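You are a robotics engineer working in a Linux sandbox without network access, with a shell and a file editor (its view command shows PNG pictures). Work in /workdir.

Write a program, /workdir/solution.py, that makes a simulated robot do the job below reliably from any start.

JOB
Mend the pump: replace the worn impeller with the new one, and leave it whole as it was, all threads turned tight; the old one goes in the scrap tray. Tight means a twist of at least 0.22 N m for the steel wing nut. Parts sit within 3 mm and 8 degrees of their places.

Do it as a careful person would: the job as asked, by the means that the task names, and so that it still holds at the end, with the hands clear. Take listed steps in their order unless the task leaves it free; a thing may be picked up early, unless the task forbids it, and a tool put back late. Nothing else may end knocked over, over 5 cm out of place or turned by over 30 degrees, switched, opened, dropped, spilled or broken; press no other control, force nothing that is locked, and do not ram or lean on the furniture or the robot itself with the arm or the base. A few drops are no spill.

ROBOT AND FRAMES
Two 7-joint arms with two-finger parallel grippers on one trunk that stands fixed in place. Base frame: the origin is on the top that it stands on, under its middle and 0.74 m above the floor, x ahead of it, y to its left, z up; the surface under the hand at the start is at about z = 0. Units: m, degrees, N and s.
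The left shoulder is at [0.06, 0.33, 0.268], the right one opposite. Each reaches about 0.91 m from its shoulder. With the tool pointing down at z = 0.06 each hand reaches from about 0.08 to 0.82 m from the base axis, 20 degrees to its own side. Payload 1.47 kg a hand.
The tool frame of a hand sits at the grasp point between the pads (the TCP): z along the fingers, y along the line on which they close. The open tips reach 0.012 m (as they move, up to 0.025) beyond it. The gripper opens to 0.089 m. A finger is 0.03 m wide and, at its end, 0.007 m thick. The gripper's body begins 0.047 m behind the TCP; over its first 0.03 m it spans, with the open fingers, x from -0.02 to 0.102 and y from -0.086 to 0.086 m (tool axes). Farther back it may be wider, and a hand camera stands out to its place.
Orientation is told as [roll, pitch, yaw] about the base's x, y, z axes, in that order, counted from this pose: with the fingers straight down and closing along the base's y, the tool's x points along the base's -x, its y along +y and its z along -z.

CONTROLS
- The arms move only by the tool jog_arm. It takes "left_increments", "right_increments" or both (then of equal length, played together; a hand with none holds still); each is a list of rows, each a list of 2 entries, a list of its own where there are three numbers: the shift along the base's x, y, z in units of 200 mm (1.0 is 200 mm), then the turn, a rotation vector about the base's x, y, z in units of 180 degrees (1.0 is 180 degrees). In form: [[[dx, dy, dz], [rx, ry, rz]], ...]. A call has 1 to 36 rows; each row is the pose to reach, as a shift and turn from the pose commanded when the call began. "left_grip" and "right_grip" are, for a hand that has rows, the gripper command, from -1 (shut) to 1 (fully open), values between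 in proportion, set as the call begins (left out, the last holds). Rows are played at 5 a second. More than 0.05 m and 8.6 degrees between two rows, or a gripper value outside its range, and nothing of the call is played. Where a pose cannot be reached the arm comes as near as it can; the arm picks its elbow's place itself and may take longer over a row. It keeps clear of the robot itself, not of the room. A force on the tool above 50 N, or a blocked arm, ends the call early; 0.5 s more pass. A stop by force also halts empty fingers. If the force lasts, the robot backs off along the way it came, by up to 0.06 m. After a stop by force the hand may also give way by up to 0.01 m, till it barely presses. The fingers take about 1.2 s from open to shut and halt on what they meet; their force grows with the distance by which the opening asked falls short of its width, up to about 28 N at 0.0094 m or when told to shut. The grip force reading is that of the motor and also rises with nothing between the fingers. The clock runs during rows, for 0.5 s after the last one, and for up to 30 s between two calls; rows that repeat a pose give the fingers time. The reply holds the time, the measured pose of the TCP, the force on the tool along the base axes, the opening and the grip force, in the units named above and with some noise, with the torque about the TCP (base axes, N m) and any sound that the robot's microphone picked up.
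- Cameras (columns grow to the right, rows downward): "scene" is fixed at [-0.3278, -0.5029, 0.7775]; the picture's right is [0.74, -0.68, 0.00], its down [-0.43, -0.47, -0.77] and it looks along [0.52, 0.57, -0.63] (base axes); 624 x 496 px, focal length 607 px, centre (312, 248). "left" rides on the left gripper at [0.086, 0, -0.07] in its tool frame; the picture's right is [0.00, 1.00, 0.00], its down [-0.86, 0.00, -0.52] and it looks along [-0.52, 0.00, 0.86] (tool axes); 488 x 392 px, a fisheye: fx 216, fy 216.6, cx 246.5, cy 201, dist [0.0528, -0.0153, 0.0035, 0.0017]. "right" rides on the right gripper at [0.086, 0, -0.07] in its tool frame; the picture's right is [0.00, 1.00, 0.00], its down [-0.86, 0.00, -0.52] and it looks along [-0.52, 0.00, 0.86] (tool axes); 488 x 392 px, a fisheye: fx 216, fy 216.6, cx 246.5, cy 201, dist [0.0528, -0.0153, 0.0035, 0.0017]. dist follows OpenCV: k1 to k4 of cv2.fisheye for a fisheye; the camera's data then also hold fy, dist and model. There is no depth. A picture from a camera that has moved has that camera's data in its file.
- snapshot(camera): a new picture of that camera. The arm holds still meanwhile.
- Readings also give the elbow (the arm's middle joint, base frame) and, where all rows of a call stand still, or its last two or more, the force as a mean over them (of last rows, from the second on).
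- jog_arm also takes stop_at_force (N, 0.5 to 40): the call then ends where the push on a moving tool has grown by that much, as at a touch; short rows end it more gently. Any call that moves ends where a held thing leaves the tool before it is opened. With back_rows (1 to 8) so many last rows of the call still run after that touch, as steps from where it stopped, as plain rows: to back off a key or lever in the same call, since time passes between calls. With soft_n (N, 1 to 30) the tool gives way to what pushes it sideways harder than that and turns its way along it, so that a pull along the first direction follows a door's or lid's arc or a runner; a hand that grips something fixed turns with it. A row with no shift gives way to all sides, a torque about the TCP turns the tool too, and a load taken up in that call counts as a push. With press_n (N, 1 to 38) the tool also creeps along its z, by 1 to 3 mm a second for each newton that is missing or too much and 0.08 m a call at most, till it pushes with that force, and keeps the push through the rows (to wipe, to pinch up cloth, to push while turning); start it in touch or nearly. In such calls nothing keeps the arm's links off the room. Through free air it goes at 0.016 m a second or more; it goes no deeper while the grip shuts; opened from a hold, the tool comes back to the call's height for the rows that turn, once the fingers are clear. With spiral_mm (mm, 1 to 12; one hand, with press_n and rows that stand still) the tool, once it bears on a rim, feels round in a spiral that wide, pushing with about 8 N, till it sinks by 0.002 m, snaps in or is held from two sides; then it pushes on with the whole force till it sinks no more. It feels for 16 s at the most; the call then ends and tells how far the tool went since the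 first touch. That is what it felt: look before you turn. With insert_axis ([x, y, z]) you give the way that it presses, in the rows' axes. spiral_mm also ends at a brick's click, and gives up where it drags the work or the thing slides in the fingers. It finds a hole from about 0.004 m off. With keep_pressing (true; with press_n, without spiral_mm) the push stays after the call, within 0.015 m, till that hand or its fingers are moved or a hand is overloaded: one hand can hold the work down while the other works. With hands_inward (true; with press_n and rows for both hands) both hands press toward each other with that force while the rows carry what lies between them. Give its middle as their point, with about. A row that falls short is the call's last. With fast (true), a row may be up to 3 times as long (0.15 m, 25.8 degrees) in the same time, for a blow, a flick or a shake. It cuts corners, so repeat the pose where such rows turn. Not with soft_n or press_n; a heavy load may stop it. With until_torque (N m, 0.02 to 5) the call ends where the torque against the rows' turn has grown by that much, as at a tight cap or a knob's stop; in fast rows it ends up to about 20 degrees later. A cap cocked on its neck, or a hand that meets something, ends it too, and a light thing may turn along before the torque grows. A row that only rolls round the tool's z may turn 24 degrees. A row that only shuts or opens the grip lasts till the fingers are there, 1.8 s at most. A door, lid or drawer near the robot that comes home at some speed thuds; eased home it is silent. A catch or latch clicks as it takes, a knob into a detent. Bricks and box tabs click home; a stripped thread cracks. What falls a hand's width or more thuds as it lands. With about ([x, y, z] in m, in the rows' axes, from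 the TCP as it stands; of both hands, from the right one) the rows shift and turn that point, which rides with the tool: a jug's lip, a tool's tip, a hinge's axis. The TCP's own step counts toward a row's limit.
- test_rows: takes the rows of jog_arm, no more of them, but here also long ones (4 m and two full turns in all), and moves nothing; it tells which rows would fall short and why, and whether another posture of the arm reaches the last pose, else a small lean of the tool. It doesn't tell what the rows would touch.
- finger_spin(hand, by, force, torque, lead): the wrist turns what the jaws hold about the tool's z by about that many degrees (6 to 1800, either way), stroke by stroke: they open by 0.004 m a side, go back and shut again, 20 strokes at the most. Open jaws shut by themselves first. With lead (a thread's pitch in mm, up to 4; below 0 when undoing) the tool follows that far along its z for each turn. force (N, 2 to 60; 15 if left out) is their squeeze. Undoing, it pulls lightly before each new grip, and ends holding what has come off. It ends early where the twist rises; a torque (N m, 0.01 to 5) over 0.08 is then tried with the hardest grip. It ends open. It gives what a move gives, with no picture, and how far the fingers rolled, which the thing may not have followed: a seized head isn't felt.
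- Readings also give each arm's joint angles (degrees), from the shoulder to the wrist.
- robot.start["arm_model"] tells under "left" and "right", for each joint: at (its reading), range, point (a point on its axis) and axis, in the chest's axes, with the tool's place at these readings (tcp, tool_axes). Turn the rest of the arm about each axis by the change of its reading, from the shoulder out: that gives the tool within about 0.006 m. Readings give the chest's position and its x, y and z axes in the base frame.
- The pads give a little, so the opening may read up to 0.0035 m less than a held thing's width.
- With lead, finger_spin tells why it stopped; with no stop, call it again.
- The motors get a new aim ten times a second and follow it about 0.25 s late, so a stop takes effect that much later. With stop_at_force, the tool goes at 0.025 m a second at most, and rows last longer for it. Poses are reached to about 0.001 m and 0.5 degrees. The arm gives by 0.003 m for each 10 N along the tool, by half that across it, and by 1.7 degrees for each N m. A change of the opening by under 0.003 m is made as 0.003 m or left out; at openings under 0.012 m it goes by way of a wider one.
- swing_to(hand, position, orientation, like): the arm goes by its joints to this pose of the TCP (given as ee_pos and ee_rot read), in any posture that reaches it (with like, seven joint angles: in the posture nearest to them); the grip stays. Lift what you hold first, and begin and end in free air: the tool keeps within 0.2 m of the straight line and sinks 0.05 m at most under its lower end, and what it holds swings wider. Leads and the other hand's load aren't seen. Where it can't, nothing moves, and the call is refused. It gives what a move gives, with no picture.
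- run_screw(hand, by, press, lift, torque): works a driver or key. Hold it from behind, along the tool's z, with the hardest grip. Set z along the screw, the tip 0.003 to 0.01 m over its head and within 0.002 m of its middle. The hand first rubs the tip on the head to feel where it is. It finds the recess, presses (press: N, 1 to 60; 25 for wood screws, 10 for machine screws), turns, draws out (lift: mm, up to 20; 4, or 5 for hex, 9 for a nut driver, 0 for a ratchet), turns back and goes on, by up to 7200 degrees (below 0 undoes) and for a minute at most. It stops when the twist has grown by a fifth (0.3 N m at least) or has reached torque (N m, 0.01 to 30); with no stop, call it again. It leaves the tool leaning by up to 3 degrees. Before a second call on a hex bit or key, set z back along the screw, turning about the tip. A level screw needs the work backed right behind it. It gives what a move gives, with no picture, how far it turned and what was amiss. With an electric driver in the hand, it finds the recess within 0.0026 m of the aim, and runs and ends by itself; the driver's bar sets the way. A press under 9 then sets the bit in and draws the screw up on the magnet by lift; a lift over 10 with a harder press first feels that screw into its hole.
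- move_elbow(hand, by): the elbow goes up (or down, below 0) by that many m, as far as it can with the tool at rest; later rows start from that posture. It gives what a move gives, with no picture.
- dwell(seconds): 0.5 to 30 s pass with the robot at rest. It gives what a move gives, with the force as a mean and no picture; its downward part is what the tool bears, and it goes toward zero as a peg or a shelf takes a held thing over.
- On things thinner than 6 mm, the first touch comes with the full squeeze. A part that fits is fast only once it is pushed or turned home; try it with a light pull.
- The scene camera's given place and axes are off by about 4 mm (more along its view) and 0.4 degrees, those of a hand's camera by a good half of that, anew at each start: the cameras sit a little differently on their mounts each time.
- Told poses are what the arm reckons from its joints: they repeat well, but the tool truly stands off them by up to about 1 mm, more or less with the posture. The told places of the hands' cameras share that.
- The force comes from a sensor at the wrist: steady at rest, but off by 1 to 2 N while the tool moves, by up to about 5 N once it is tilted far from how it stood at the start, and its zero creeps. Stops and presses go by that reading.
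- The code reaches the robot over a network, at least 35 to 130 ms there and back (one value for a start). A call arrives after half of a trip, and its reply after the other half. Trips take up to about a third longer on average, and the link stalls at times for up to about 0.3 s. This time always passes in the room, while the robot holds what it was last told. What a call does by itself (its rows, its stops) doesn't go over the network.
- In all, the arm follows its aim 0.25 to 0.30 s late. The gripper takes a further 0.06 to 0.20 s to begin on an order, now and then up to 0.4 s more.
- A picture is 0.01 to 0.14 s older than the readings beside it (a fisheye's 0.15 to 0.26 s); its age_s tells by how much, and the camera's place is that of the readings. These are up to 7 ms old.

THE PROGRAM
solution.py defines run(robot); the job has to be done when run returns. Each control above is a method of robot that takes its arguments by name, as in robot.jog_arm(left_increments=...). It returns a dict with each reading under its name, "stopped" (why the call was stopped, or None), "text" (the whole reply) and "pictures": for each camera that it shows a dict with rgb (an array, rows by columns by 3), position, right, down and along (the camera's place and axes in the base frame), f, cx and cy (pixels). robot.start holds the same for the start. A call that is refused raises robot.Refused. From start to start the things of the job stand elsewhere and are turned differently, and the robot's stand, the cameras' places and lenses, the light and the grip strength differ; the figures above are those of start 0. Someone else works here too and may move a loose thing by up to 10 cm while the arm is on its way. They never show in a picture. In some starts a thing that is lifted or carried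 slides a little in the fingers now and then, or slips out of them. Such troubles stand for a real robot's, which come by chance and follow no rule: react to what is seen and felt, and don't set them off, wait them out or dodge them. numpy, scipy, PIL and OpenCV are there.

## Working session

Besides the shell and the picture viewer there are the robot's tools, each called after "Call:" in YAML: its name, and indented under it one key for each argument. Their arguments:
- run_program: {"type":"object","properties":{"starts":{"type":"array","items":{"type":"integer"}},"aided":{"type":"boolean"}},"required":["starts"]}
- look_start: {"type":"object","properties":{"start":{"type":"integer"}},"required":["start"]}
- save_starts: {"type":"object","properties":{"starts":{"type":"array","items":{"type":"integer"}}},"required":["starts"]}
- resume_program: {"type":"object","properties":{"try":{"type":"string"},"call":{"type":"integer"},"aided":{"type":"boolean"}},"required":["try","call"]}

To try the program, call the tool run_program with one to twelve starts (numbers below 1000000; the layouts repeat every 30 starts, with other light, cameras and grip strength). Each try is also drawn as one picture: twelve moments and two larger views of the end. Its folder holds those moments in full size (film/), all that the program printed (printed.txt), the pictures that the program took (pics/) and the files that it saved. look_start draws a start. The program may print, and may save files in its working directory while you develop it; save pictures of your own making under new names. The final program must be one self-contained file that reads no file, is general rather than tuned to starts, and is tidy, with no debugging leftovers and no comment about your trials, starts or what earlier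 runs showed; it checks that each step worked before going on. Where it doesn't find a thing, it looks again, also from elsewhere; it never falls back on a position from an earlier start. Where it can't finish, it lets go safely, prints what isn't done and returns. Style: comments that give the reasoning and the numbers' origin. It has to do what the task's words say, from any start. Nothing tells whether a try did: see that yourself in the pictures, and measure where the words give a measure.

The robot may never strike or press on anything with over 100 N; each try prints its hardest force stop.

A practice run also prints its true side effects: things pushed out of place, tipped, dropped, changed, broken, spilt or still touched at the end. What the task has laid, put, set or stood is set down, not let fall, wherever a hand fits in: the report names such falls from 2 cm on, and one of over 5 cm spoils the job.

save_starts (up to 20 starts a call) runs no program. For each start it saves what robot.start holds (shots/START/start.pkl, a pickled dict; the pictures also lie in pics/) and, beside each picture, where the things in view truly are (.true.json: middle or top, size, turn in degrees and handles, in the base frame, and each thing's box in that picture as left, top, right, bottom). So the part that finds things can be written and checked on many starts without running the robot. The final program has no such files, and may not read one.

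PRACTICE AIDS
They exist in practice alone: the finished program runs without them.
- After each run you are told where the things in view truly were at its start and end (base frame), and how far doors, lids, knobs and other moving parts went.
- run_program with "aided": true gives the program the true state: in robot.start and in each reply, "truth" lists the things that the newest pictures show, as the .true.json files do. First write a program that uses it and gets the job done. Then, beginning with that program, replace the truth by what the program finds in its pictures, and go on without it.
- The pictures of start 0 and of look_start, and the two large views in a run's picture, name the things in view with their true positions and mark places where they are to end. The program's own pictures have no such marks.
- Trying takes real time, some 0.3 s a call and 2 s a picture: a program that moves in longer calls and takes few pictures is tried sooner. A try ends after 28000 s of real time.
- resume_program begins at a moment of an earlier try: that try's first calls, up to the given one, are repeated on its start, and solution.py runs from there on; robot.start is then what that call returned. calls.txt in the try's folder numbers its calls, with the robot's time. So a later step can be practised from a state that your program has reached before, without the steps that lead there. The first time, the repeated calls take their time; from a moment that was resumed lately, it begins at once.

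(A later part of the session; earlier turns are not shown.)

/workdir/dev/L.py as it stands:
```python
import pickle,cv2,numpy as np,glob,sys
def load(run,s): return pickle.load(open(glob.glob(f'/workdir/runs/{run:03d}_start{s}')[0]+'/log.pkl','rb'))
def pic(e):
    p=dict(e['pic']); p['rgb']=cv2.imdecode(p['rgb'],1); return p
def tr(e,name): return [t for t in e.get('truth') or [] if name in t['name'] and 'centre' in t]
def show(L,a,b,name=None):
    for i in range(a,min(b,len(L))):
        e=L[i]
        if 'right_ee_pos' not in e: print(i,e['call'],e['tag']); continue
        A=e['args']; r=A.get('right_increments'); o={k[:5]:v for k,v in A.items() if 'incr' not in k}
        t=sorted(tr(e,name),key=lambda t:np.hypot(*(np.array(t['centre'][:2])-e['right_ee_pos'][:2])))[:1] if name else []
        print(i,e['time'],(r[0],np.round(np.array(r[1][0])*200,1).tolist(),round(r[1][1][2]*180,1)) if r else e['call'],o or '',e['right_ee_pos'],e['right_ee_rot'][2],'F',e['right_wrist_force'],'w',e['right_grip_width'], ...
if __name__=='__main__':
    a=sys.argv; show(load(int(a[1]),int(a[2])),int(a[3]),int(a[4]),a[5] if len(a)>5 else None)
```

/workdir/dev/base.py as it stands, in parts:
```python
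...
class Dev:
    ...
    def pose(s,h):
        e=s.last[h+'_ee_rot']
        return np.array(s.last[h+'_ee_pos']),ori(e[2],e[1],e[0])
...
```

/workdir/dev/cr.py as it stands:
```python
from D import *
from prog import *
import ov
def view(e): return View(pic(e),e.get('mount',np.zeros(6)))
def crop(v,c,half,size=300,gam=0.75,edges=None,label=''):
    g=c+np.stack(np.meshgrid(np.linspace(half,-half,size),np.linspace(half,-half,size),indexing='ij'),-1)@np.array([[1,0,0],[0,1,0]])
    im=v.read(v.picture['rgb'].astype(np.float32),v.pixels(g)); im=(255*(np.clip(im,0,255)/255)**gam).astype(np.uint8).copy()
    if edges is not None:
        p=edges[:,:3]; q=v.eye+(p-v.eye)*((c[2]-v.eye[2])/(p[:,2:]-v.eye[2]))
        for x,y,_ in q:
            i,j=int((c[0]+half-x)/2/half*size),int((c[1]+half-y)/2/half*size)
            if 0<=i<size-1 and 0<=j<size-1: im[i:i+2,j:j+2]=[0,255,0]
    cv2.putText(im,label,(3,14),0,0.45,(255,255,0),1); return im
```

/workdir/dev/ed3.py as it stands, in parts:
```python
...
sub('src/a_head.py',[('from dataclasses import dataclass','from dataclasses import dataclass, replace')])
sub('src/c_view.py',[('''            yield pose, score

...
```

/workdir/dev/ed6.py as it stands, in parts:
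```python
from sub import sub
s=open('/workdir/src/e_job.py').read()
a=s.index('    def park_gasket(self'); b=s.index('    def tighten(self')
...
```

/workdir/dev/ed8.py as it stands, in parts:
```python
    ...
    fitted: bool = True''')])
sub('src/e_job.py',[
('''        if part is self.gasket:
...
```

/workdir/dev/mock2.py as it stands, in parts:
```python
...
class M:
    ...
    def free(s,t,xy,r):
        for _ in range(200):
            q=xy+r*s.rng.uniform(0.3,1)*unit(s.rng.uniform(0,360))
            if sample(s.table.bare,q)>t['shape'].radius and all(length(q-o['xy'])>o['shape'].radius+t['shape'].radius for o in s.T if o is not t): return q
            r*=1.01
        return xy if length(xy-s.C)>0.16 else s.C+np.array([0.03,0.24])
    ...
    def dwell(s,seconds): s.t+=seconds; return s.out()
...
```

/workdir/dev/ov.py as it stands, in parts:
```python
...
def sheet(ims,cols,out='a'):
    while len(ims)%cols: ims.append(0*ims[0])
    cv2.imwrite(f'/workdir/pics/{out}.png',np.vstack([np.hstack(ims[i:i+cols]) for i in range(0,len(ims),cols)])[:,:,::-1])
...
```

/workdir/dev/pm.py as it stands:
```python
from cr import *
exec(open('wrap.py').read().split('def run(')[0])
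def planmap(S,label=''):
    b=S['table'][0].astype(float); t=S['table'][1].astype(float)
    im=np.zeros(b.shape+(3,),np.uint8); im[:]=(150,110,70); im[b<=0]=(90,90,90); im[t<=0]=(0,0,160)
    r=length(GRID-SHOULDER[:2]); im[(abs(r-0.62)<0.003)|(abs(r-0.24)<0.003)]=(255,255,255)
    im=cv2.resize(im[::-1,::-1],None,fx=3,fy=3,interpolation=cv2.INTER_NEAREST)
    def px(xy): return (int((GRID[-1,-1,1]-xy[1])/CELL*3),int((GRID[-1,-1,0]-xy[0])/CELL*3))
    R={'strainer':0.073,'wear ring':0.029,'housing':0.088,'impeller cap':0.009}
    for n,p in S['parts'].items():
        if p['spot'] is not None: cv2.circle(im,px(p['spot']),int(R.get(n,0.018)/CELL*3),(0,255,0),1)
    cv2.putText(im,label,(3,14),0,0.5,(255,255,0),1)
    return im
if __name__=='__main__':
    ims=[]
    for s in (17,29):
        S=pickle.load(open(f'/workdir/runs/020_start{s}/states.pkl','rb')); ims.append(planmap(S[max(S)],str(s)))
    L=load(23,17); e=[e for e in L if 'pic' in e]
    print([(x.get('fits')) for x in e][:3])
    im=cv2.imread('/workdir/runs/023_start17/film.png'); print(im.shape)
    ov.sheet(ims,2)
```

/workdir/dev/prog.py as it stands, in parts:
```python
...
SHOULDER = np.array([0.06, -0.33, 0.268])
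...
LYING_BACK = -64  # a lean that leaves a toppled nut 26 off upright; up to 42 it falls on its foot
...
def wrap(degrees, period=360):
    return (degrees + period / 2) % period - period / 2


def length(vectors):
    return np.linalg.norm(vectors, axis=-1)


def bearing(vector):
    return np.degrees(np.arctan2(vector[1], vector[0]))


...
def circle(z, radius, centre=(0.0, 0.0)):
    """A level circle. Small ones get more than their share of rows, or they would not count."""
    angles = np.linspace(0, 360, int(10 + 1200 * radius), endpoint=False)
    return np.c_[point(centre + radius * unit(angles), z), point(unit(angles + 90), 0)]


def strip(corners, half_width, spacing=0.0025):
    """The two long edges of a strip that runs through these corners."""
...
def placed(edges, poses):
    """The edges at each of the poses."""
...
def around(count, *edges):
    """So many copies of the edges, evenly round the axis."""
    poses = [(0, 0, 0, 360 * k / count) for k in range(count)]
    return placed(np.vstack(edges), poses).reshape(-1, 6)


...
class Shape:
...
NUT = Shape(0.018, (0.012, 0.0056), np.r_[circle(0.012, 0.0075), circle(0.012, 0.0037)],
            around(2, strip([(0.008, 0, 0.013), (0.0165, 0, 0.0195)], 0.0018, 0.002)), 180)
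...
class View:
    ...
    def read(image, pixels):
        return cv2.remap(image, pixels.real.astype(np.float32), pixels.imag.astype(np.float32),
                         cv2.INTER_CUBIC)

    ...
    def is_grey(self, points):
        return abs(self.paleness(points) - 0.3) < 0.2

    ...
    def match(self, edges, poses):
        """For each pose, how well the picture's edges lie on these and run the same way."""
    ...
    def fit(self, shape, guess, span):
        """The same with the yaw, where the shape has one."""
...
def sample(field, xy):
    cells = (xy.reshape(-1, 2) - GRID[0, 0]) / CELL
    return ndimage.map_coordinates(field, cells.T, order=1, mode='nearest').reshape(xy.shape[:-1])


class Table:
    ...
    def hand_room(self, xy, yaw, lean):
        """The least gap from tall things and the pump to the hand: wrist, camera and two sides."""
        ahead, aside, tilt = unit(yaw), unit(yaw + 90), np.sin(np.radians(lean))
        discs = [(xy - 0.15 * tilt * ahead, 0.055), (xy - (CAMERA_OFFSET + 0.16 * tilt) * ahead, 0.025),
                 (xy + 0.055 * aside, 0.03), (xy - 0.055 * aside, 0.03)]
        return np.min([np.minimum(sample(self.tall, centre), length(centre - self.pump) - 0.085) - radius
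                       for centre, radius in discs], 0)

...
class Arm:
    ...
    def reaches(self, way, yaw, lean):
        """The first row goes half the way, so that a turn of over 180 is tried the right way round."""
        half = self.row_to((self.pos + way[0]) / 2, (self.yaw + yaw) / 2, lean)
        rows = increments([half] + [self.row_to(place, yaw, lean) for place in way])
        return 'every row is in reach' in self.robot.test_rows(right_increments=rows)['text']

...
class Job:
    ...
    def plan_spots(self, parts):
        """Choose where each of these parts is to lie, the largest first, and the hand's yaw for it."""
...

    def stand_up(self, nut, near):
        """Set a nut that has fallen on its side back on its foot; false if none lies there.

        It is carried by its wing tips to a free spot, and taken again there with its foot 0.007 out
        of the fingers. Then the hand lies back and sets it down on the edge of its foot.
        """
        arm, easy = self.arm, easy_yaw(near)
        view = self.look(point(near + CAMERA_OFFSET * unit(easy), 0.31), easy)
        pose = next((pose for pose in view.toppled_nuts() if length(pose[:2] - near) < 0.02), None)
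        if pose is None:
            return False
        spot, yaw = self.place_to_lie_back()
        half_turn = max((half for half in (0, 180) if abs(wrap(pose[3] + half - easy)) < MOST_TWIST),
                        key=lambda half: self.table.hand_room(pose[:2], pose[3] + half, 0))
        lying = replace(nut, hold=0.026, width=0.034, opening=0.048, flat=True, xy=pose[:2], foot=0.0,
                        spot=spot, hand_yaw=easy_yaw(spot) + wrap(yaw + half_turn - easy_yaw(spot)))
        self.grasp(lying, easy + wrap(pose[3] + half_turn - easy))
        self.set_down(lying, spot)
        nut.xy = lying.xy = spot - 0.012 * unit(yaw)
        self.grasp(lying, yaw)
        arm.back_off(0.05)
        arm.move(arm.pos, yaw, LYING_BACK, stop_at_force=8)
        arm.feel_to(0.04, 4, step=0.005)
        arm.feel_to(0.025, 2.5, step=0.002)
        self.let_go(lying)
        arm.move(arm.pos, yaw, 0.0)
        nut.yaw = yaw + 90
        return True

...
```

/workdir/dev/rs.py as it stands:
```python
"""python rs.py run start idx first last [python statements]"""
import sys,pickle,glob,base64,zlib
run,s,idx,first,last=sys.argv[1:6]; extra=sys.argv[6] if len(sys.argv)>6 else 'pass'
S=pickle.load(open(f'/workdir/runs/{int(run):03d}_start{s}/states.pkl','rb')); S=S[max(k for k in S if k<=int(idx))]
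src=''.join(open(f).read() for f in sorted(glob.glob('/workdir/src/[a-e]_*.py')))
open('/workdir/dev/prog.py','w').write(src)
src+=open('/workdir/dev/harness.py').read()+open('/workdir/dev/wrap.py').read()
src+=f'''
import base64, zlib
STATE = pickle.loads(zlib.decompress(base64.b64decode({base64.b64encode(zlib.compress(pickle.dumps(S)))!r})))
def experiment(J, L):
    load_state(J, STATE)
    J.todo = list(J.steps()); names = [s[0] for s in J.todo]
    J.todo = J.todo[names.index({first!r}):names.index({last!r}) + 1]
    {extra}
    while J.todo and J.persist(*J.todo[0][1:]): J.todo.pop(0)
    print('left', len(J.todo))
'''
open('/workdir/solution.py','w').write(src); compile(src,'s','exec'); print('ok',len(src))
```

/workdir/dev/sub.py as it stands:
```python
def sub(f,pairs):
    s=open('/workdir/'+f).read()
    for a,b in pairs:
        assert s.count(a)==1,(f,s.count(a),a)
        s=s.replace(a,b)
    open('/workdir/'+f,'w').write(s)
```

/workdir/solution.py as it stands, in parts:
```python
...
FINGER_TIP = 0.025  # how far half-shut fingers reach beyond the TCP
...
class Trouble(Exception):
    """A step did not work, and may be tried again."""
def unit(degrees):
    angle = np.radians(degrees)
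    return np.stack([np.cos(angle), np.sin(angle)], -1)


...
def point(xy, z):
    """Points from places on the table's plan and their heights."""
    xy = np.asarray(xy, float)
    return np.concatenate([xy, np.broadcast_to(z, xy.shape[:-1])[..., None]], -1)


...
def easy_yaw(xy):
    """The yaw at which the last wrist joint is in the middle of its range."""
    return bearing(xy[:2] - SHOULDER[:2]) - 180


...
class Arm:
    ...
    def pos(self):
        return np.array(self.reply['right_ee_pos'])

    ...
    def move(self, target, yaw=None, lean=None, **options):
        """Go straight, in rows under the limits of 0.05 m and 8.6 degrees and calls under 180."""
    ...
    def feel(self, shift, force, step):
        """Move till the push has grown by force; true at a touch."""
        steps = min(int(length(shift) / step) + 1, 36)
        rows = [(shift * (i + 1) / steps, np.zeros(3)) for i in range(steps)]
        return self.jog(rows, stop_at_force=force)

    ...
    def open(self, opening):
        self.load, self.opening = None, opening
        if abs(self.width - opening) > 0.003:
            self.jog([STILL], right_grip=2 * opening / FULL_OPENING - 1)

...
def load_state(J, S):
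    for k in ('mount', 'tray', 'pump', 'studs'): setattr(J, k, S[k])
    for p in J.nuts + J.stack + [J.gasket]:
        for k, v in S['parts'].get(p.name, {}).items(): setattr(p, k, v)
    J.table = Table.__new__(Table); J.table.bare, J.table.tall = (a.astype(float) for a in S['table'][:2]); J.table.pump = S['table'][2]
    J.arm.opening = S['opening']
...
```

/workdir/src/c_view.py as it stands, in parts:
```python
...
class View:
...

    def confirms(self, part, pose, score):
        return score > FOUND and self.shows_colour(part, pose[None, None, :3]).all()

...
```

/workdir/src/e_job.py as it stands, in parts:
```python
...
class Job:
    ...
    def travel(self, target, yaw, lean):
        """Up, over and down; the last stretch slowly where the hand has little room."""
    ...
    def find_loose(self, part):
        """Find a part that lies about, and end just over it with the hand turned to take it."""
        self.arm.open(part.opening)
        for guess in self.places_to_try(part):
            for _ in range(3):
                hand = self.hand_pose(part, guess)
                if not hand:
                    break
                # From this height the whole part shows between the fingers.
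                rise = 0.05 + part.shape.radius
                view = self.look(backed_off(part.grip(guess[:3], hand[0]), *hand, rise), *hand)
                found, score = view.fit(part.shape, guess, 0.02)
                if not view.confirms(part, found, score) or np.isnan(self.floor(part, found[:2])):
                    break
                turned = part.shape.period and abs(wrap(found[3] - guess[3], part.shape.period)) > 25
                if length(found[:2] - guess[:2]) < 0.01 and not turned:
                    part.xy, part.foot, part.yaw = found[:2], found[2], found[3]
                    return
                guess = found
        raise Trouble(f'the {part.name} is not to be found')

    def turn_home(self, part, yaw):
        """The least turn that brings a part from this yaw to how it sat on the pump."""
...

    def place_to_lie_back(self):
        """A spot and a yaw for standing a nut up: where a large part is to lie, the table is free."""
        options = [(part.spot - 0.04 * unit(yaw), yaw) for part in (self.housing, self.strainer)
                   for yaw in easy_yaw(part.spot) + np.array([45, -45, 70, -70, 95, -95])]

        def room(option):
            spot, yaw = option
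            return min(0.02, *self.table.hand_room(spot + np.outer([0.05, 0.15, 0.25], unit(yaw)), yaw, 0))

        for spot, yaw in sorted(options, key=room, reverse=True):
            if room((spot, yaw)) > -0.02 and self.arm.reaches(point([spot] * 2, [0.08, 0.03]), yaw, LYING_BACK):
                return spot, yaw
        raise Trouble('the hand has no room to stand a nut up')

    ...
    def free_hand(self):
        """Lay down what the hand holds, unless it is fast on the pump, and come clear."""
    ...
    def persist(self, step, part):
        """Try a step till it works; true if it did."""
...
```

```bash
cd /workdir && python dev/L.py 28 1 8 30 nut | cut -c1-200 | grep -v "snapshot\|dwell\|test_rows"; cat runs/028_start1/steps.txt
```

```text
8 317.1 (4, [0.3, -0.1, 147.9], 19.7)  [0.4899, -0.2594, 0.2447] -170.6 F [-0.3, -0.4, 0.1] w 0.0425  ([0.4, -0.289], 0.0, -139.0, 0)
12 320.4 (4, [-97.2, -89.2, -14.9], 24.8)  [0.3928, -0.3487, 0.2298] -146.2 F [-0.2, -0.6, 0.6] w 0.0425  ([0.398, -0.347], 0.0, 37.0, 180)
13 321.9 (4, [0.4, 0.1, -133.3], 0.3)  [0.3933, -0.3484, 0.0963] -145.7 F [-0.4, -0.2, 0.7] w 0.0425  ([0.398, -0.347], 0.0, 37.0, 180)
16 323.9 (1, [1.5, -0.4, -23.0], 2.0)  [0.3952, -0.3487, 0.0733] -143.7 F [-0.5, -0.6, 0.5] w 0.0425  ([0.398, -0.347], 0.0, 37.0, 180)
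17 326.3 (9, [-0.5, -0.2, -44.8], 0.0) {'stop_': 5} [0.3948, -0.3491, 0.0285] -143.8 F [-0.4, -0.5, 0.7] w 0.0425  ([0.398, -0.347], 0.0, 37.0, 180)
18 327.9 (1, [0.0, 0.0, 0.0], 0.0) {'right': -1} [0.3947, -0.3491, 0.0285] -143.8 F [-0.5, -0.3, 0.7] w 0.0148  ([0.398, -0.347], 0.0, 37.0, 180)
19 329.8 (6, [0.0, 0.0, 205.0], -0.0)  [0.3939, -0.3486, 0.2336] -143.8 F [-0.4, -0.4, 0.3] w 0.0148  ([0.397, -0.346], 0.205, 37.0, 180)
20 331.3 (4, [96.1, 88.6, -0.1], 5.0)  [0.4904, -0.2596, 0.2331] -138.7 F [-0.7, -0.4, 0.4] w 0.0148  ([0.493, -0.257], 0.205, 42.0, 180)
21 332.7 (4, [-0.4, -0.4, -139.6], -0.1)  [0.4903, -0.2602, 0.0949] -138.6 F [-0.5, -0.6, 0.4] w 0.0148  ([0.493, -0.258], 0.066, 42.0, 180)
22 335.5 (10, [-0.0, -0.0, -54.4], 0.0) {'stop_': 4} [0.4898, -0.2612, 0.0393] -138.7 F [-0.3, -0.6, 0.5] w 0.0148  ([0.493, -0.258], 0.011, 42.0, 180)
23 337.6 (8, [-0.0, -0.0, -15.8], 0.0) {'stop_': 2.5} [0.4903, -0.2608, 0.0286] -138.6 F [-0.5, -0.4, 1.3] w 0.0148 [' the force on the tool chang'] ([0.493, -0.258], 0.0, 42.0, 180)
24 339.0 (1, [0.0, 0.0, 0.0], 0.0) {'right': -0.05617977528089879} [0.4903, -0.2608, 0.0286] -138.7 F [-0.4, -0.4, 0.5] w 0.0416 
25 340.0 (2, [0.0, 0.0, 45.0], 0.0)  [0.4895, -0.2607, 0.0736] -138.6 F [-0.3, -0.4, 0.4] w 0.0416 
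27 340.9 (1, [0.8, -0.1, 22.9], -0.0)  [0.4903, -0.2608, 0.096] -138.7 F [-0.6, -0.3, 0.2] w 0.0416 
2/311s take off the second wing nut [0.1752, 0.0511] -0.14
7/315s   see second wing nut [0.4983, -0.273, 0.0, -78.5724] 0.44 False
16/323s   see second wing nut [0.3947, -0.3489, 0.0, 36.1809] 1.54 True
30/342s   see second wing nut [0.4895, -0.2602, 0.0, 40.7157] 1.5 True
30/342s left 0
```

```bash
cd /workdir/dev; python rs.py 20 1 182 'take off the second wing nut' 'take off the second wing nut' 'globals()["TRIES"] = 2; J.nuts[1].fitted = False; J.nuts[1].turns = 6; J.nuts[1].xy = J.arm.pos[:2]; J.free_hand(); J.take_stock(J.nuts[1])'; cat > un.py <<'E'
from cr import *
ims=[]
for run,s,idx in ((28,1,(15,29)),(20,17,(111,192,267)),(20,3,(111,)),(20,2,(111,)),(20,24,(111,))):
    L=load(run,s)
    for i in idx:
        while 'fits' not in L[i]: i+=1
        e=L[i]; v=view(e); name,pose,score,ok=e['fits'][0]
        ims.append(crop(v,np.r_[pose[:2],0.012],0.028,300,label=f'{run}:{s}:{i} {score:.2f}'))
ov.sheet(ims,4)
E
python un.py
```

```text
ok 101227
```

View /workdir/pics/a.png

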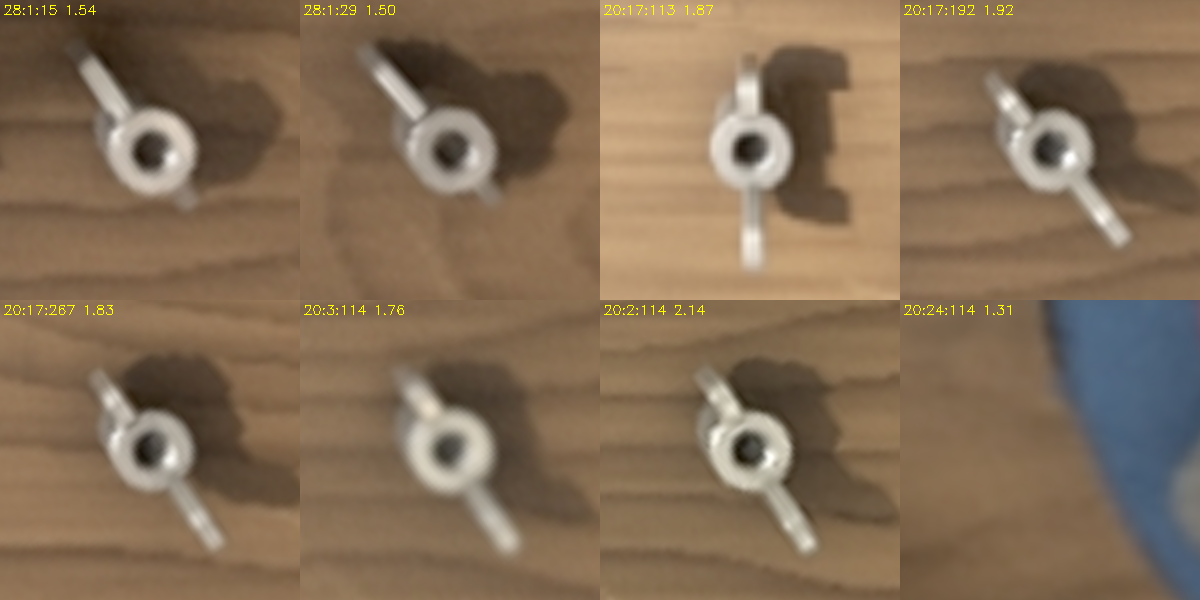

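Call:
resume_program:
  try: "020_start1"
  call: 182
  aided: true

```text
start 1: the program ran to its end; ended at 358 s after 41 calls; force stops 0; side effects: none; picture: runs/029_start1/film.png
truly, at the start (base frame, m): pump gasket middle [0.175, 0.05, 0.101], turned -90.0 degrees; new impeller middle [0.112, -0.126, 0.013], turned 46.0 degrees; pump housing middle [0.184, 0.042, 0.129], turned -90.0 degrees; pump strainer middle [0.175, 0.05, 0.164], turned -90.0 degrees; steel wing nut middle [0.237, 0.05, 0.177], turned -90.0 degrees; steel wing nut middle [0.144, 0.104, 0.177], turned -90.0 degrees; steel wing nut middle [0.144, -0.004, 0.177], turned -90.0 degrees; scrap tray top [0.245, -0.156, 0.004], turned 86.0 degrees; pump leaflet middle [0.415, 0.165, 0.133], turned -98.0 degrees; pump motor middle [0.175, 0.05, 0.088], turned -90.0 degrees; scrap tray middle [0.245, -0.156, 0.014], turned -94.0 degrees
truly, at the end (base frame, m): 
truly, parts that move: green mailer left lid wing turns from 90 (shut) to 0 (open) degrees: 0 at the start, 0 to 0 on the way, 0 at the end; green mailer left back ear turns from 90 (shut) to 0 (open) degrees: 0 at the start, 0 to 0 on the way, 0 at the end; green mailer left inner wall turns from 90 (shut) to 0 (open) degrees: -0 at the start, -0 to -0 on the way, -0 at the end; green mailer tuck flap turns from 90 (shut) to 0 (open) degrees: -0 at the start, -0 to -0 on the way, -0 at the end; green mailer left outer wall turns from 90 (shut) to 0 (open) degrees: -0 at the start, -0 to -0 on the way, -0 at the end; green mailer left wall top turns from 90 (shut) to 0 (open) degrees: -0 at the start, -0 to -0 on the way, -0 at the end
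41/358s left 0
```

```bash
cd /workdir && python dev/L.py 29 1 0 41 nut | cut -c1-200 | grep "'right': -1" ; cd dev; cat > un2.py <<'E'
from cr import *
FL=np.r_[NUT.rims[:], NUT.marks].copy()
UPT=np.r_[circle(0.02,0.0075),circle(0.02,0.0037)]
WU=around(2,strip([(0.008,0,0.0175),(0.0172,0,0.0092)],0.0018,0.002))
R=[]
for run,ss in ((28,[1]),(29,[1]),(20,(1,2,3,15,17,18,21,23,24,25,27,29))):
  for s in ss:
    for i,e in enumerate(load(run,s)):
        for name,pose,score,ok in e.get('fits',[]):
            if 'nut' in name and ok and pose[2]<0.01:
                v=view(e); t=min(tr(e,'nut') or [dict(centre=[0,0,0],tilt=-1)],key=lambda t:length(np.array(t['centre'][:2])-pose[:2]))
                q,sc=v.fit(Shape(0.018,None,UPT,WU,180),pose,0.008)
                R.append((t['tilt']>100 or run>20,round(float(sc-score),2),round(score,2),round(float(v.match(WU,q)[0]-v.match(NUT.marks,pose)[0]),2),round(abs(wrap(pose[3]-bearing(v.eye[:2]-pose[:2]),180)))))
print([r for r in R if r[0]]); U=np.array([r[1:] for r in R if not r[0]]); print(len(U),U.min(0),U.mean(0),U.max(0))
E
python un2.py
```

```text
29 342.1 (1, [0.0, 0.0, 0.0], 0.0) {'right': -1} [0.3937, -0.3487, 0.0283] -144.3 F [-0.4, -0.6, 0.4] w 0.0148  ([0.397, -0.346], 0.0, 37.0, 179)
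[(True, -0.01, 1.54, -0.21, 1), (True, 0.09, 1.5, 0.06, 0), (True, -0.02, 1.51, -0.21, 1), (True, 0.05, 1.47, 0.02, 4)]
63 [-0.78  1.35 -1.54  0.  ] [-0.57793651  1.79365079 -1.09539683  8.12698413] [-0.3   2.17 -0.48 28.  ]
```

```bash
cd /workdir/dev; cat > un2.py <<'E'
from cr import *
TIP=strip([(0.012,0,0.0195),(0.017,0,0.0195)],0.0018,0.001)
R=[]
for run,ss in ((28,[1]),(29,[1]),(20,(1,2,3,15,17,18,21,23,24,25,27,29))):
  for s in ss:
    for i,e in enumerate(load(run,s)):
        for name,pose,score,ok in e.get('fits',[]):
            if 'nut' in name and ok and pose[2]<0.01:
                v=view(e); away=bearing(pose[:2]-v.eye[:2]); far=np.r_[pose[:3],away+wrap(pose[3]-away,180)]
                tips=placed(strip([(0.012,0,0.0195),(0.016,0,0.0195)],0,0.001),far)[...,:3]
                R.append((run>20,round(float(v.match(TIP,far)[0]),2),round(float(v.is_grey(tips).mean()),2)))
print([r for r in R if r[0]]); U=np.array([r[1:] for r in R if not r[0]]); print(len(U),np.sort(U,0)[:4].T,U.mean(0),U.max(0))
E
python un2.py
```

```text
[(True, -0.22, 0.0), (True, -0.05, 0.0), (True, -0.18, 0.0), (True, -0.07, 0.0)]
63 [[0.34 1.22 1.29 1.29]
 [1.   1.   1.   1.  ]] [1.79349206 1.        ] [2.34 1.  ]
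```

```bash
cd /workdir/dev; cat > ed9.py <<'E'
from sub import sub
sub('src/c_view.py',[('''    def confirms(self''','''    def is_upright(self, nut):
        """For a nut in this pose: on its head it looks alike, but hides its far wing."""
        away = bearing(nut[:2] - self.eye[:2])
        tip = nut[:2] + np.outer([0.012, 0.014, 0.016], unit(away + wrap(nut[3] - away, 180)))
        return self.is_grey(point([tip], nut[2] + 0.0195)).any()

    def confirms(self''')])
sub('src/e_job.py',[
('''found[:2], found[2], found[3]
                    return
''','''found[:2], found[2], found[3]
                    if part.is_nut and not view.is_upright(found):
                        self.tip_over(part)
                        raise Trouble(f'the {part.name} stood on its head')
                    return
'''),
('''    def place_to_lie_back(self):''','''    def tip_over(self, nut):
        """Lay a nut that stands on its head on its side, by a push of 0.01 against its body."""
        arm, start = self.arm, point(nut.xy, nut.foot + FINGER_TIP + 0.01)
        if not arm.feel(start - arm.pos, 5, step=0.005):
            arm.feel(point((0.01 + (nut.opening - nut.width) / 2) * unit(arm.yaw + 90), 0), 4, step=0.005)

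    def place_to_lie_back(self):'''),
])
E
python ed9.py; cat > x3.py <<'E'
def probe(J, L):
    nut, arm = J.nuts[1], J.arm
    nut.fitted = False; nut.turns = 6; nut.xy = arm.pos[:2]; J.free_hand()
    rng = np.random.default_rng(SEED)
    def state():
        ts = [t for t in L.truth if 'wing nut' in t['name'] and 'centre' in t and t['centre'][2] < 0.1 and length(np.array(t['centre'][:2]) - J.nuts[0].xy) > 0.01]
        return [(t['centre'][:2], t['tilt']) for t in ts]
    for k in range(DROPS + 1):
        ok = J.persist(J.pick_up, nut)
        print(k, 'picked', ok, state())
        if not ok or k == DROPS: break
        xy = np.array([rng.uniform(0.38, 0.48), rng.uniform(-0.2, -0.08)])
        J.travel(point(xy, 0.1), easy_yaw(xy) + rng.uniform(-80, 80), 0.0)
        try: arm.move(arm.pos, arm.yaw, -4 * rng.integers(8, 13))
        except Trouble: pass
        arm.open(nut.opening); J.robot.dwell(seconds=1.5)
        print(k, 'dropped', state())
        J.free_hand()
    if ok: J.free_hand()
E
python rs.py 20 1 182 'take off the second wing nut' 'take off the second wing nut' 'return probe(J, L)'; (echo "SEED=1; DROPS=6"; cat x3.py) >> ../solution.py
```

```text
ok 101988
```

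Call:
resume_program:
  try: "020_start1"
  call: 182
  aided: true

```text
start 1: the program ran to its end; ended at 520 s after 140 calls; force stops 0; side effects: su nut1 is still touched; su leaflet is still touched; picture: runs/030_start1/film.png
truly, at the start (base frame, m): pump gasket middle [0.175, 0.05, 0.101], turned -90.0 degrees; new impeller middle [0.112, -0.126, 0.013], turned 46.0 degrees; pump housing middle [0.184, 0.042, 0.129], turned -90.0 degrees; pump strainer middle [0.175, 0.05, 0.164], turned -90.0 degrees; steel wing nut middle [0.237, 0.05, 0.177], turned -90.0 degrees; steel wing nut middle [0.144, 0.104, 0.177], turned -90.0 degrees; steel wing nut middle [0.144, -0.004, 0.177], turned -90.0 degrees; scrap tray top [0.245, -0.156, 0.004], turned 86.0 degrees; pump leaflet middle [0.415, 0.165, 0.133], turned -98.0 degrees; pump motor middle [0.175, 0.05, 0.088], turned -90.0 degrees; scrap tray middle [0.245, -0.156, 0.014], turned -94.0 degrees
truly, at the end (base frame, m): pump gasket middle [0.175, 0.05, 0.102], turned -90.0 degrees; new impeller middle [0.112, -0.126, 0.013], turned 46.0 degrees; pump housing middle [0.184, 0.042, 0.129], turned -90.0 degrees; pump strainer middle [0.175, 0.05, 0.164], turned -90.0 degrees; steel wing nut middle [0.4, -0.289, 0.01], turned -139.0 degrees; steel wing nut middle [0.43, -0.085, 0.216], turned -23.0 degrees; steel wing nut middle [0.144, -0.003, 0.177], turned -90.0 degrees; scrap tray top [0.245, -0.156, 0.004], turned 86.0 degrees; pump leaflet middle [0.417, 0.165, 0.133], turned -98.0 degrees; scrap tray middle [0.245, -0.156, 0.014], turned -94.0 degrees; pump motor middle [0.175, 0.05, 0.088], turned -90.0 degrees
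truly, parts that move: green mailer left lid wing turns from 90 (shut) to 0 (open) degrees: 0 at the start, 0 to 0 on the way, 0 at the end; green mailer left back ear turns from 90 (shut) to 0 (open) degrees: 0 at the start, 0 to 0 on the way, 0 at the end; green mailer left inner wall turns from 90 (shut) to 0 (open) degrees: -0 at the start, -0 to -0 on the way, -0 at the end; green mailer tuck flap turns from 90 (shut) to 0 (open) degrees: -0 at the start, -0 to -0 on the way, -0 at the end; green mailer left outer wall turns from 90 (shut) to 0 (open) degrees: -0 at the start, -0 to -0 on the way, -0 at the end; green mailer left wall top turns from 90 (shut) to 0 (open) degrees: -0 at the start, -0 to -0 on the way, -0 at the end; green mailer back wall turns from 90 (shut) to 0 (open) degrees: -0 at the start, -0 to -0 on the way, -0 at the end
18/328s Trouble: the second wing nut stood on its head
62/401s Trouble: the fingers met something on their way to the second wing nut
111/465s Trouble: the second wing nut slipped out of the fingers
137/511s 0 picked True [([0.428, -0.1], 0)]
140/520s                      ~~~~~~~~~~^^^^^^
  File "solution.py", line 1375, in experiment
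    return probe
e(J, L)
  File "solution.py", line 1391, in probe
    J.travel(point(xy, 0.1), easy_yaw(xy) + rng.uniform(-80, 80), 0.0)
    ~~~~~~~~^^^^^^^^^^^^^^^^^^^^^^^^^^^^^^^^^^^^^^^^^^^^^^^^^^^^^^^^^^
  File "solution.py", line 664, in travel
    arm.move(target, yaw, lean, **options)
    ~~~~~~~~^^^^^^^^^^^^^^^^^^^^^^^^^^^^^^
  File "solution.py", line 538, in move
    raise Trouble(f'the hand did not get to {np.round(leg[-1, :3], 3)}')
<run_path>.Trouble: the hand did not get to [ 0.431 -0.086  0.1  ]
```

```bash
cd /workdir && cat > dev/nl.py <<'E'
from L import *
run,s,a,b=map(int,sys.argv[1:5]); L=load(run,s)
for i in range(a,min(b,len(L))):
    e=L[i]
    if e['call']!='jog_arm' or 'right_ee_pos' not in e or e['right_ee_pos'][2]>0.09: continue
    ts=sorted(tr(e,'wing nut'),key=lambda t:np.linalg.norm(np.array(t['centre'])-e['right_ee_pos']))[:1]
    print(i,'G' if e['args'].get('right_grip')==-1 else '','S' if e['stopped'] else '',e['right_ee_pos'],e['right_ee_rot'][1:],e['right_wrist_force'][2],e['right_grip_width'],*[(t['centre'],t['yaw'],t['tilt']) for t in ts],[x[-20:] for x in e['text'] if 'force on' not in x] or '')
E
python dev/nl.py 30 1 15 137
```

```text
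16   [0.3947, -0.3489, 0.0346] [0.0, -146.8] 0.5 0.0425 ([0.398, -0.347, 0.01], 37.0, 180) 
17   [0.4082, -0.3686, 0.0344] [0.0, -146.8] 0.6 0.0425 ([0.412, -0.366, 0.008], 39.0, 90) 
49   [0.415, -0.3643, 0.0715] [-0.2, -51.3] 0.8 0.0484 ([0.414, -0.364, 0.007], 39.0, 90) 
50   [0.4146, -0.3641, 0.0257] [-0.3, -51.3] 0.7 0.0484 ([0.414, -0.364, 0.007], 39.0, 90) 
51  S [0.4147, -0.3642, 0.0235] [-0.2, -51.3] 1.5 0.0484 ([0.414, -0.364, 0.007], 39.0, 90) 
52 G  [0.4152, -0.3641, 0.0248] [-0.2, -51.2] 4.9 0.0344 ([0.415, -0.364, 0.007], 38.0, 90) 
56  S [0.3886, -0.1152, 0.041] [0.2, -57.8] 0.1 0.0344 ([0.388, -0.115, 0.023], 31.0, 89) 
57  S [0.3884, -0.1152, 0.0405] [0.3, -57.8] 0.6 0.0344 ([0.388, -0.115, 0.023], 31.0, 89) 
58   [0.3884, -0.1152, 0.0405] [0.3, -57.7] 0.7 0.0481 ([0.377, -0.11, 0.007], 11.0, 90) 
59   [0.3882, -0.1153, 0.086] [-0.2, -57.7] 0.3 0.0481 ([0.377, -0.11, 0.007], 11.0, 90) 
60   [0.3831, -0.1061, 0.071] [0.3, -57.8] 0.6 0.0481 ([0.377, -0.11, 0.007], 11.0, 90) 
61  S [0.382, -0.105, 0.0299] [0.5, -57.5] 0.5 0.0481 ([0.377, -0.11, 0.007], 11.0, 90) 
101   [0.3784, -0.1109, 0.072] [-0.1, 101.9] 0.5 0.0481 ([0.377, -0.11, 0.007], 11.0, 90) 
102   [0.3775, -0.111, 0.0256] [-0.1, 101.9] 0.4 0.0481 ([0.377, -0.11, 0.007], 11.0, 90) 
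103   [0.3776, -0.111, 0.0257] [-0.1, 101.9] 0.6 0.0481 ([0.377, -0.11, 0.007], 11.0, 90) 
104   [0.3782, -0.1107, 0.0258] [0.1, 102.4] 0.8 0.0481 ([0.377, -0.11, 0.007], 11.0, 90) 
105   [0.3776, -0.1098, 0.0255] [0.1, 101.9] 0.6 0.0481 ([0.377, -0.11, 0.007], 11.0, 90) 
106  S [0.3776, -0.1097, 0.0234] [0.1, 101.9] 0.9 0.0481 ([0.377, -0.11, 0.007], 11.0, 90) 
107 G  [0.379, -0.1098, 0.0247] [0.0, 101.9] 4.4 0.0344 ([0.378, -0.111, 0.007], 9.0, 90) 
134   [0.4278, -0.1001, 0.0732] [-0.2, -118.0] 0.2 0.0419 ([0.428, -0.1, 0.01], 63.0, 0) 
135   [0.4281, -0.0995, 0.0281] [-0.2, -118.0] 0.5 0.0419 ([0.428, -0.1, 0.01], 63.0, 0) 
136 G  [0.4287, -0.0991, 0.0281] [-0.1, -118.0] 0.4 0.0148 ([0.428, -0.1, 0.01], 63.0, 0) 
```

```bash
cd /workdir && python dev/L.py 30 1 53 58 nut | cut -c1-250; python dev/L.py 30 1 108 112 nut | cut -c1-250; python - <<'E'
import sys; sys.path.insert(0,'dev')
from L import *
L=load(30,1)
for i in (55,56,57): print(L[i]['right_wrist_torque'],L[i]['right_elbow'],L[i]['text'])
print([ (i,e['text'][0][:50]) for i,e in enumerate(L[40:49]) if e['call']=='test_rows'])
E
```

```text
53 377.4 (8, [0.0, 0.0, 286.2], -0.0)  [0.4144, -0.3636, 0.3096] -51.2 F [-0.6, -0.1, 0.8] w 0.0344  ([0.414, -0.364], 0.279, 38.0, 89)
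54 380.2 (7, [-25.7, 247.4, 1.4], -6.6)  [0.3888, -0.1177, 0.3119] -58.0 F [-0.3, -0.6, 0.1] w 0.0344  ([0.389, -0.118], 0.282, 31.0, 90)
55 390.4 (6, [-0.1, 1.5, -220.9], 0.2) {'stop_': 6} [0.3888, -0.1148, 0.0904] -58.0 F [-0.4, -0.6, 0.3] w 0.0344  ([0.388, -0.115], 0.06, 31.0, 89)
56 393.4 (9, [-0.0, -0.0, -52.4], 0.0) {'stop_': 4} [0.3886, -0.1152, 0.041] -57.8 F [-0.5, -0.4, 0.1] w 0.0344 [' the force on the tool chang'] ([0.388, -0.115], 0.011, 31.0, 89)
57 394.4 (11, [-0.0, -0.0, -20.0], 0.0) {'stop_': 2.5} [0.3884, -0.1152, 0.0405] -57.8 F [-0.9, -0.9, 0.6] w 0.0344 [' the force on the tool chang'] ([0.388, -0.115], 0.01, 31.0, 89)
108 462.2 (8, [0.0, 0.0, 286.3], 0.0)  [0.3773, -0.1106, 0.309] 101.9 F [-0.7, -0.4, 0.2] w 0.0344  ([0.377, -0.111], 0.278, 9.0, 90)
109 463.4 (3, [11.4, -5.6, 2.0], 20.3)  [0.389, -0.1158, 0.3114] 122.4 F [-0.7, -0.5, 0.2] w 0.0344  ([0.389, -0.117], 0.281, 29.0, 90)
110 465.2 (6, [-0.3, -0.4, -220.4], -0.2)  [0.3891, -0.1162, 0.092] 122.3 F [-0.5, -0.4, 1.0] w 0.0144  ([0.389, -0.117], 0.069, -133.0, 87)
111 466.6 (1, [0.0, 0.0, 0.0], 0.0) {'right': 0.0786516853932584} [0.3882, -0.1164, 0.0906] 122.3 F [-0.7, -0.3, 0.7] w 0.0481  ([0.428, -0.1], 0.0, 63.0, 0)
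[0.11, -0.06, 0.01] [0.0991, -0.3041, 0.5621] []
[0.05, -0.06, 0.01] [0.134, -0.286, 0.553] ["stopped in row 9 (right hand): the force on the tool changed by as much as was asked; the commanded pose now lies on the row's line, as far along as the tool got"]
[0.11, -0.1, 0.06] [0.134, -0.286, 0.553] ["stopped in row 2 (right hand): the force on the tool changed by as much as was asked; the commanded pose now lies on the row's line, as far along as the tool got"]
[(6, 'every row is in reach')]
```

```bash
cd /workdir/dev; cat > ed10.py <<'E'
from sub import sub
s=open('/workdir/src/e_job.py').read()
a=s.index('    def place_to_lie_back(self'); b=s.index('    def stand_up(self')
s=s[:a]+'''    def place_to_lie_back(self, half_turn):
        """A spot and a yaw for standing a nut up: where a large part is to lie, the table is free."""
        options = [(part.spot - shift * unit(yaw), yaw) for shift in (0.04, 0.0)
                   for part in (self.housing, self.strainer)
                   for yaw in easy_yaw(part.spot) + np.array([45, -45, 70, -70, 95, -95])]

        def room(option):
            """For the hand as it brings the nut, and for the 0.3 that it is long when it lies back."""
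            spot, yaw = option
            return min(0.01, self.table.hand_room(spot, yaw + half_turn, 0),
                       *self.table.hand_room(spot + np.outer([0, 0.1, 0.2, 0.25], unit(yaw)), yaw, 0))

        for spot, yaw in sorted(options, key=room, reverse=True):
            way = point([spot, spot], [0.08, 0.03])
            if room((spot, yaw)) > -0.01 and self.arm.reaches(way, yaw, LYING_BACK):
                return spot, yaw
        raise Trouble('the hand has no room to stand a nut up')

'''+s[b:]
open('/workdir/src/e_job.py','w').write(s)
sub('src/e_job.py',[('''        spot, yaw = self.place_to_lie_back()
''',''),('''pose[3] + half, 0))
''','''pose[3] + half, 0))
        spot, yaw = self.place_to_lie_back(half_turn)
''')])
E
python ed10.py; cat ../src/[a-e]_*.py > prog.py; cat > pl3.py <<'E'
from pm import *
SS=pickle.load(open('surveys.pkl','rb')); st=pickle.load(open('/workdir/shots/0/start.pkl','rb'))
class R: start=st
for s,S in sorted(SS.items()):
    J=Job(R()); load_state(J,S); J.plan_spots(J.nuts+J.covers); o=[]
    for half in (0,180):
        l=[]; J.arm.reaches=lambda way,yaw,lean:(l.append((round(float(length(way[0,:2]-SHOULDER[:2])),2),round(yaw-easy_yaw(way[0])))),False)[1]
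        try: J.place_to_lie_back(half)
        except Trouble: pass
        o.append((len(l),l[:2]))
    print(s,o)
E
python pl3.py | cut -c1-120
cat > x3.py <<'E'
def probe(J, L):
    nut, arm = J.nuts[0], J.arm
    J.plan_spots(J.nuts[1:] + J.covers)
    rng = np.random.default_rng(SEED)
    def state():
        ts = [t for t in L.truth if 'wing nut' in t['name'] and 'centre' in t and t['centre'][2] < 0.1]
        return [(t['centre'][:2], t['tilt']) for t in ts]
    for k in range(DROPS + 1):
        ok = J.persist(J.pick_up, nut)
        print(k, 'picked', ok, state())
        if not ok or k == DROPS: break
        while True:
            xy = np.array([rng.uniform(0.25, 0.5), rng.uniform(-0.35, 0.0)]); yaw = easy_yaw(xy) + rng.uniform(-80, 80)
            if sample(J.table.bare, xy) > 0.05 and J.table.hand_room(xy + np.outer([0, 0.1, 0.2], unit(yaw)), yaw, 0).min() > 0.01: break
        J.travel(point(xy, 0.1), yaw, 0.0)
        try: arm.move(arm.pos, arm.yaw, -4 * rng.integers(8, 13))
        except Trouble: pass
        arm.open(nut.opening); J.robot.dwell(seconds=1.5)
        print(k, 'dropped', state())
        J.free_hand()
    if ok: J.free_hand()
E
python rs.py 20 17 114 'take off the second wing nut' 'take off the second wing nut' 'return probe(J, L)'; (echo "SEED=1; DROPS=7"; cat x3.py) >> ../solution.py
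```

```text
1 [(7, [(0.39, 45), (0.39, 70)]), (7, [(0.39, 45), (0.39, 70)])]
2 [(4, [(0.44, 45), (0.44, 70)]), (4, [(0.44, 45), (0.44, 70)])]
3 [(4, [(0.56, -95), (0.38, -41)]), (4, [(0.56, -95), (0.38, -41)])]
7 [(7, [(0.44, 41), (0.44, -41)]), (7, [(0.44, 41), (0.44, -41)])]
9 [(5, [(0.4, 45), (0.55, -95)]), (5, [(0.4, 45), (0.55, -95)])]
11 [(6, [(0.35, -40), (0.56, -95)]), (6, [(0.35, -40), (0.56, -95)])]
12 [(9, [(0.32, -40), (0.29, -45)]), (9, [(0.32, -40), (0.29, -45)])]
13 [(15, [(0.33, 88), (0.37, 41)]), (15, [(0.33, 88), (0.37, 41)])]
14 [(11, [(0.34, 40), (0.34, -40)]), (11, [(0.34, 40), (0.34, -40)])]
15 [(5, [(0.44, 45), (0.44, 70)]), (5, [(0.44, 45), (0.44, 70)])]
16 [(3, [(0.39, 45), (0.57, -95)]), (3, [(0.39, 45), (0.57, -95)])]
17 [(6, [(0.45, 45), (0.45, 70)]), (6, [(0.45, 45), (0.45, 70)])]
18 [(7, [(0.33, -40), (0.3, 45)]), (7, [(0.33, -40), (0.3, 45)])]
19 [(6, [(0.57, -95), (0.42, -41)]), (6, [(0.57, -95), (0.42, -41)])]
20 [(7, [(0.35, 88), (0.35, 45)]), (7, [(0.35, 88), (0.35, 45)])]
21 [(9, [(0.56, -70), (0.56, -95)]), (9, [(0.56, -70), (0.56, -95)])]
22 [(5, [(0.4, 45), (0.42, 65)]), (5, [(0.4, 45), (0.42, 65)])]
23 [(4, [(0.56, -95), (0.46, 45)]), (4, [(0.56, -95), (0.46, 45)])]
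24 [(6, [(0.56, -70), (0.56, -95)]), (6, [(0.56, -70), (0.56, -95)])]
25 [(4, [(0.41, -41), (0.57, -95)]), (4, [(0.41, -41), (0.57, -95)])]
26 [(7, [(0.32, -40), (0.29, 45)]), (7, [(0.32, -40), (0.29, 45)])]
27 [(9, [(0.35, -40), (0.34, 64)]), (9, [(0.35, -40), (0.34, 64)])]
28 [(13, [(0.38, 41), (0.38, -41)]), (13, [(0.38, 41), (0.38, -41)])]
29 [(5, [(0.44, 45), (0.44, 70)]), (5, [(0.44, 45), (0.44, 70)])]
ok 104285
```

Call:
resume_program:
  try: "020_start17"
  call: 114
  aided: true

```text
start 17: the program ran to its end; ended at 591 s after 274 calls; force stops 0; side effects: none; picture: runs/031_start17/film.png
truly, at the start (base frame, m): pump gasket middle [0.175, 0.05, 0.101], turned -90.0 degrees; new impeller middle [0.136, -0.203, 0.013], turned 20.0 degrees; pump housing middle [0.184, 0.042, 0.129], turned -90.0 degrees; pump strainer middle [0.175, 0.05, 0.164], turned -90.0 degrees; steel wing nut middle [0.237, 0.05, 0.177], turned -90.0 degrees; steel wing nut middle [0.144, 0.104, 0.177], turned -90.0 degrees; steel wing nut middle [0.144, -0.004, 0.177], turned -90.0 degrees; scrap tray top [0.298, -0.19, 0.004], turned 114.0 degrees; pump leaflet middle [0.446, 0.214, 0.133], turned -89.0 degrees; scrap tray middle [0.298, -0.19, 0.014], turned -66.0 degrees; pump motor middle [0.175, 0.05, 0.088], turned -90.0 degrees; slide box middle [0.28, -0.46, 0.01], turned -94.0 degrees
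truly, at the end (base frame, m): pump gasket middle [0.175, 0.05, 0.101], turned -90.0 degrees; new impeller middle [0.136, -0.203, 0.013], turned 20.0 degrees; pump housing middle [0.184, 0.042, 0.129], turned -90.0 degrees; pump strainer middle [0.175, 0.05, 0.164], turned -90.0 degrees; steel wing nut middle [0.524, -0.23, 0.007], turned -139.0 degrees; steel wing nut middle [0.144, 0.104, 0.177], turned -90.0 degrees; steel wing nut middle [0.144, -0.004, 0.177], turned -90.0 degrees; scrap tray top [0.298, -0.19, 0.004], turned 114.0 degrees; scrap tray middle [0.298, -0.19, 0.014], turned -66.0 degrees; slide box middle [0.28, -0.46, 0.01], turned -94.0 degrees; pump leaflet middle [0.446, 0.214, 0.133], turned -89.0 degrees
truly, parts that move: green mailer left lid wing turns from 90 (shut) to 0 (open) degrees: 0 at the start, 0 to 0 on the way, 0 at the end; green mailer left inner wall turns from 90 (shut) to 0 (open) degrees: -0 at the start, -0 to -0 on the way, -0 at the end; green mailer tuck flap turns from 90 (shut) to 0 (open) degrees: -0 at the start, -0 to -0 on the way, -0 at the end; green mailer lid turns from 90 (shut) to 0 (open) degrees: -0 at the start, -0 to -0 on the way, -0 at the end; green mailer left back ear turns from 90 (shut) to 0 (open) degrees: 0 at the start, 0 to 0 on the way, 0 at the end; green mailer left outer wall turns from 90 (shut) to 0 (open) degrees: -0 at the start, -0 to -0 on the way, -0 at the end; green mailer back wall turns from 90 (shut) to 0 (open) degrees: -0 at the start, -0 to -0 on the way, -0 at the end
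9/200s 0 picked True [([0.31, -0.049], 0)]
15/211s 0 dropped [([0.552, -0.241], 180)]
32/237s Trouble: the first wing nut stood on its head
116/386s 1 picked True [([0.475, -0.124], 0)]
122/396s 1 dropped [([0.487, -0.164], 0)]
139/415s Trouble: the first wing nut stood on its head
170/452s 2 picked True [([0.524, -0.13], 1)]
176/465s 2 dropped [([0.511, -0.215], 180)]
193/484s Trouble: the first wing nut stood on its head
217/513s Trouble: the first wing nut stood on its head
239/540s Trouble: the hand did not get to [ 0.464 -0.498  0.31 ]
273/590s Trouble: the hand did not get to [ 0.533 -0.22   0.096]
274/590s Trouble: the hand did not get to [ 0.534 -0.217  0.23 ]
274/590s 3 picked False [([0.524, -0.23], 90)]
```

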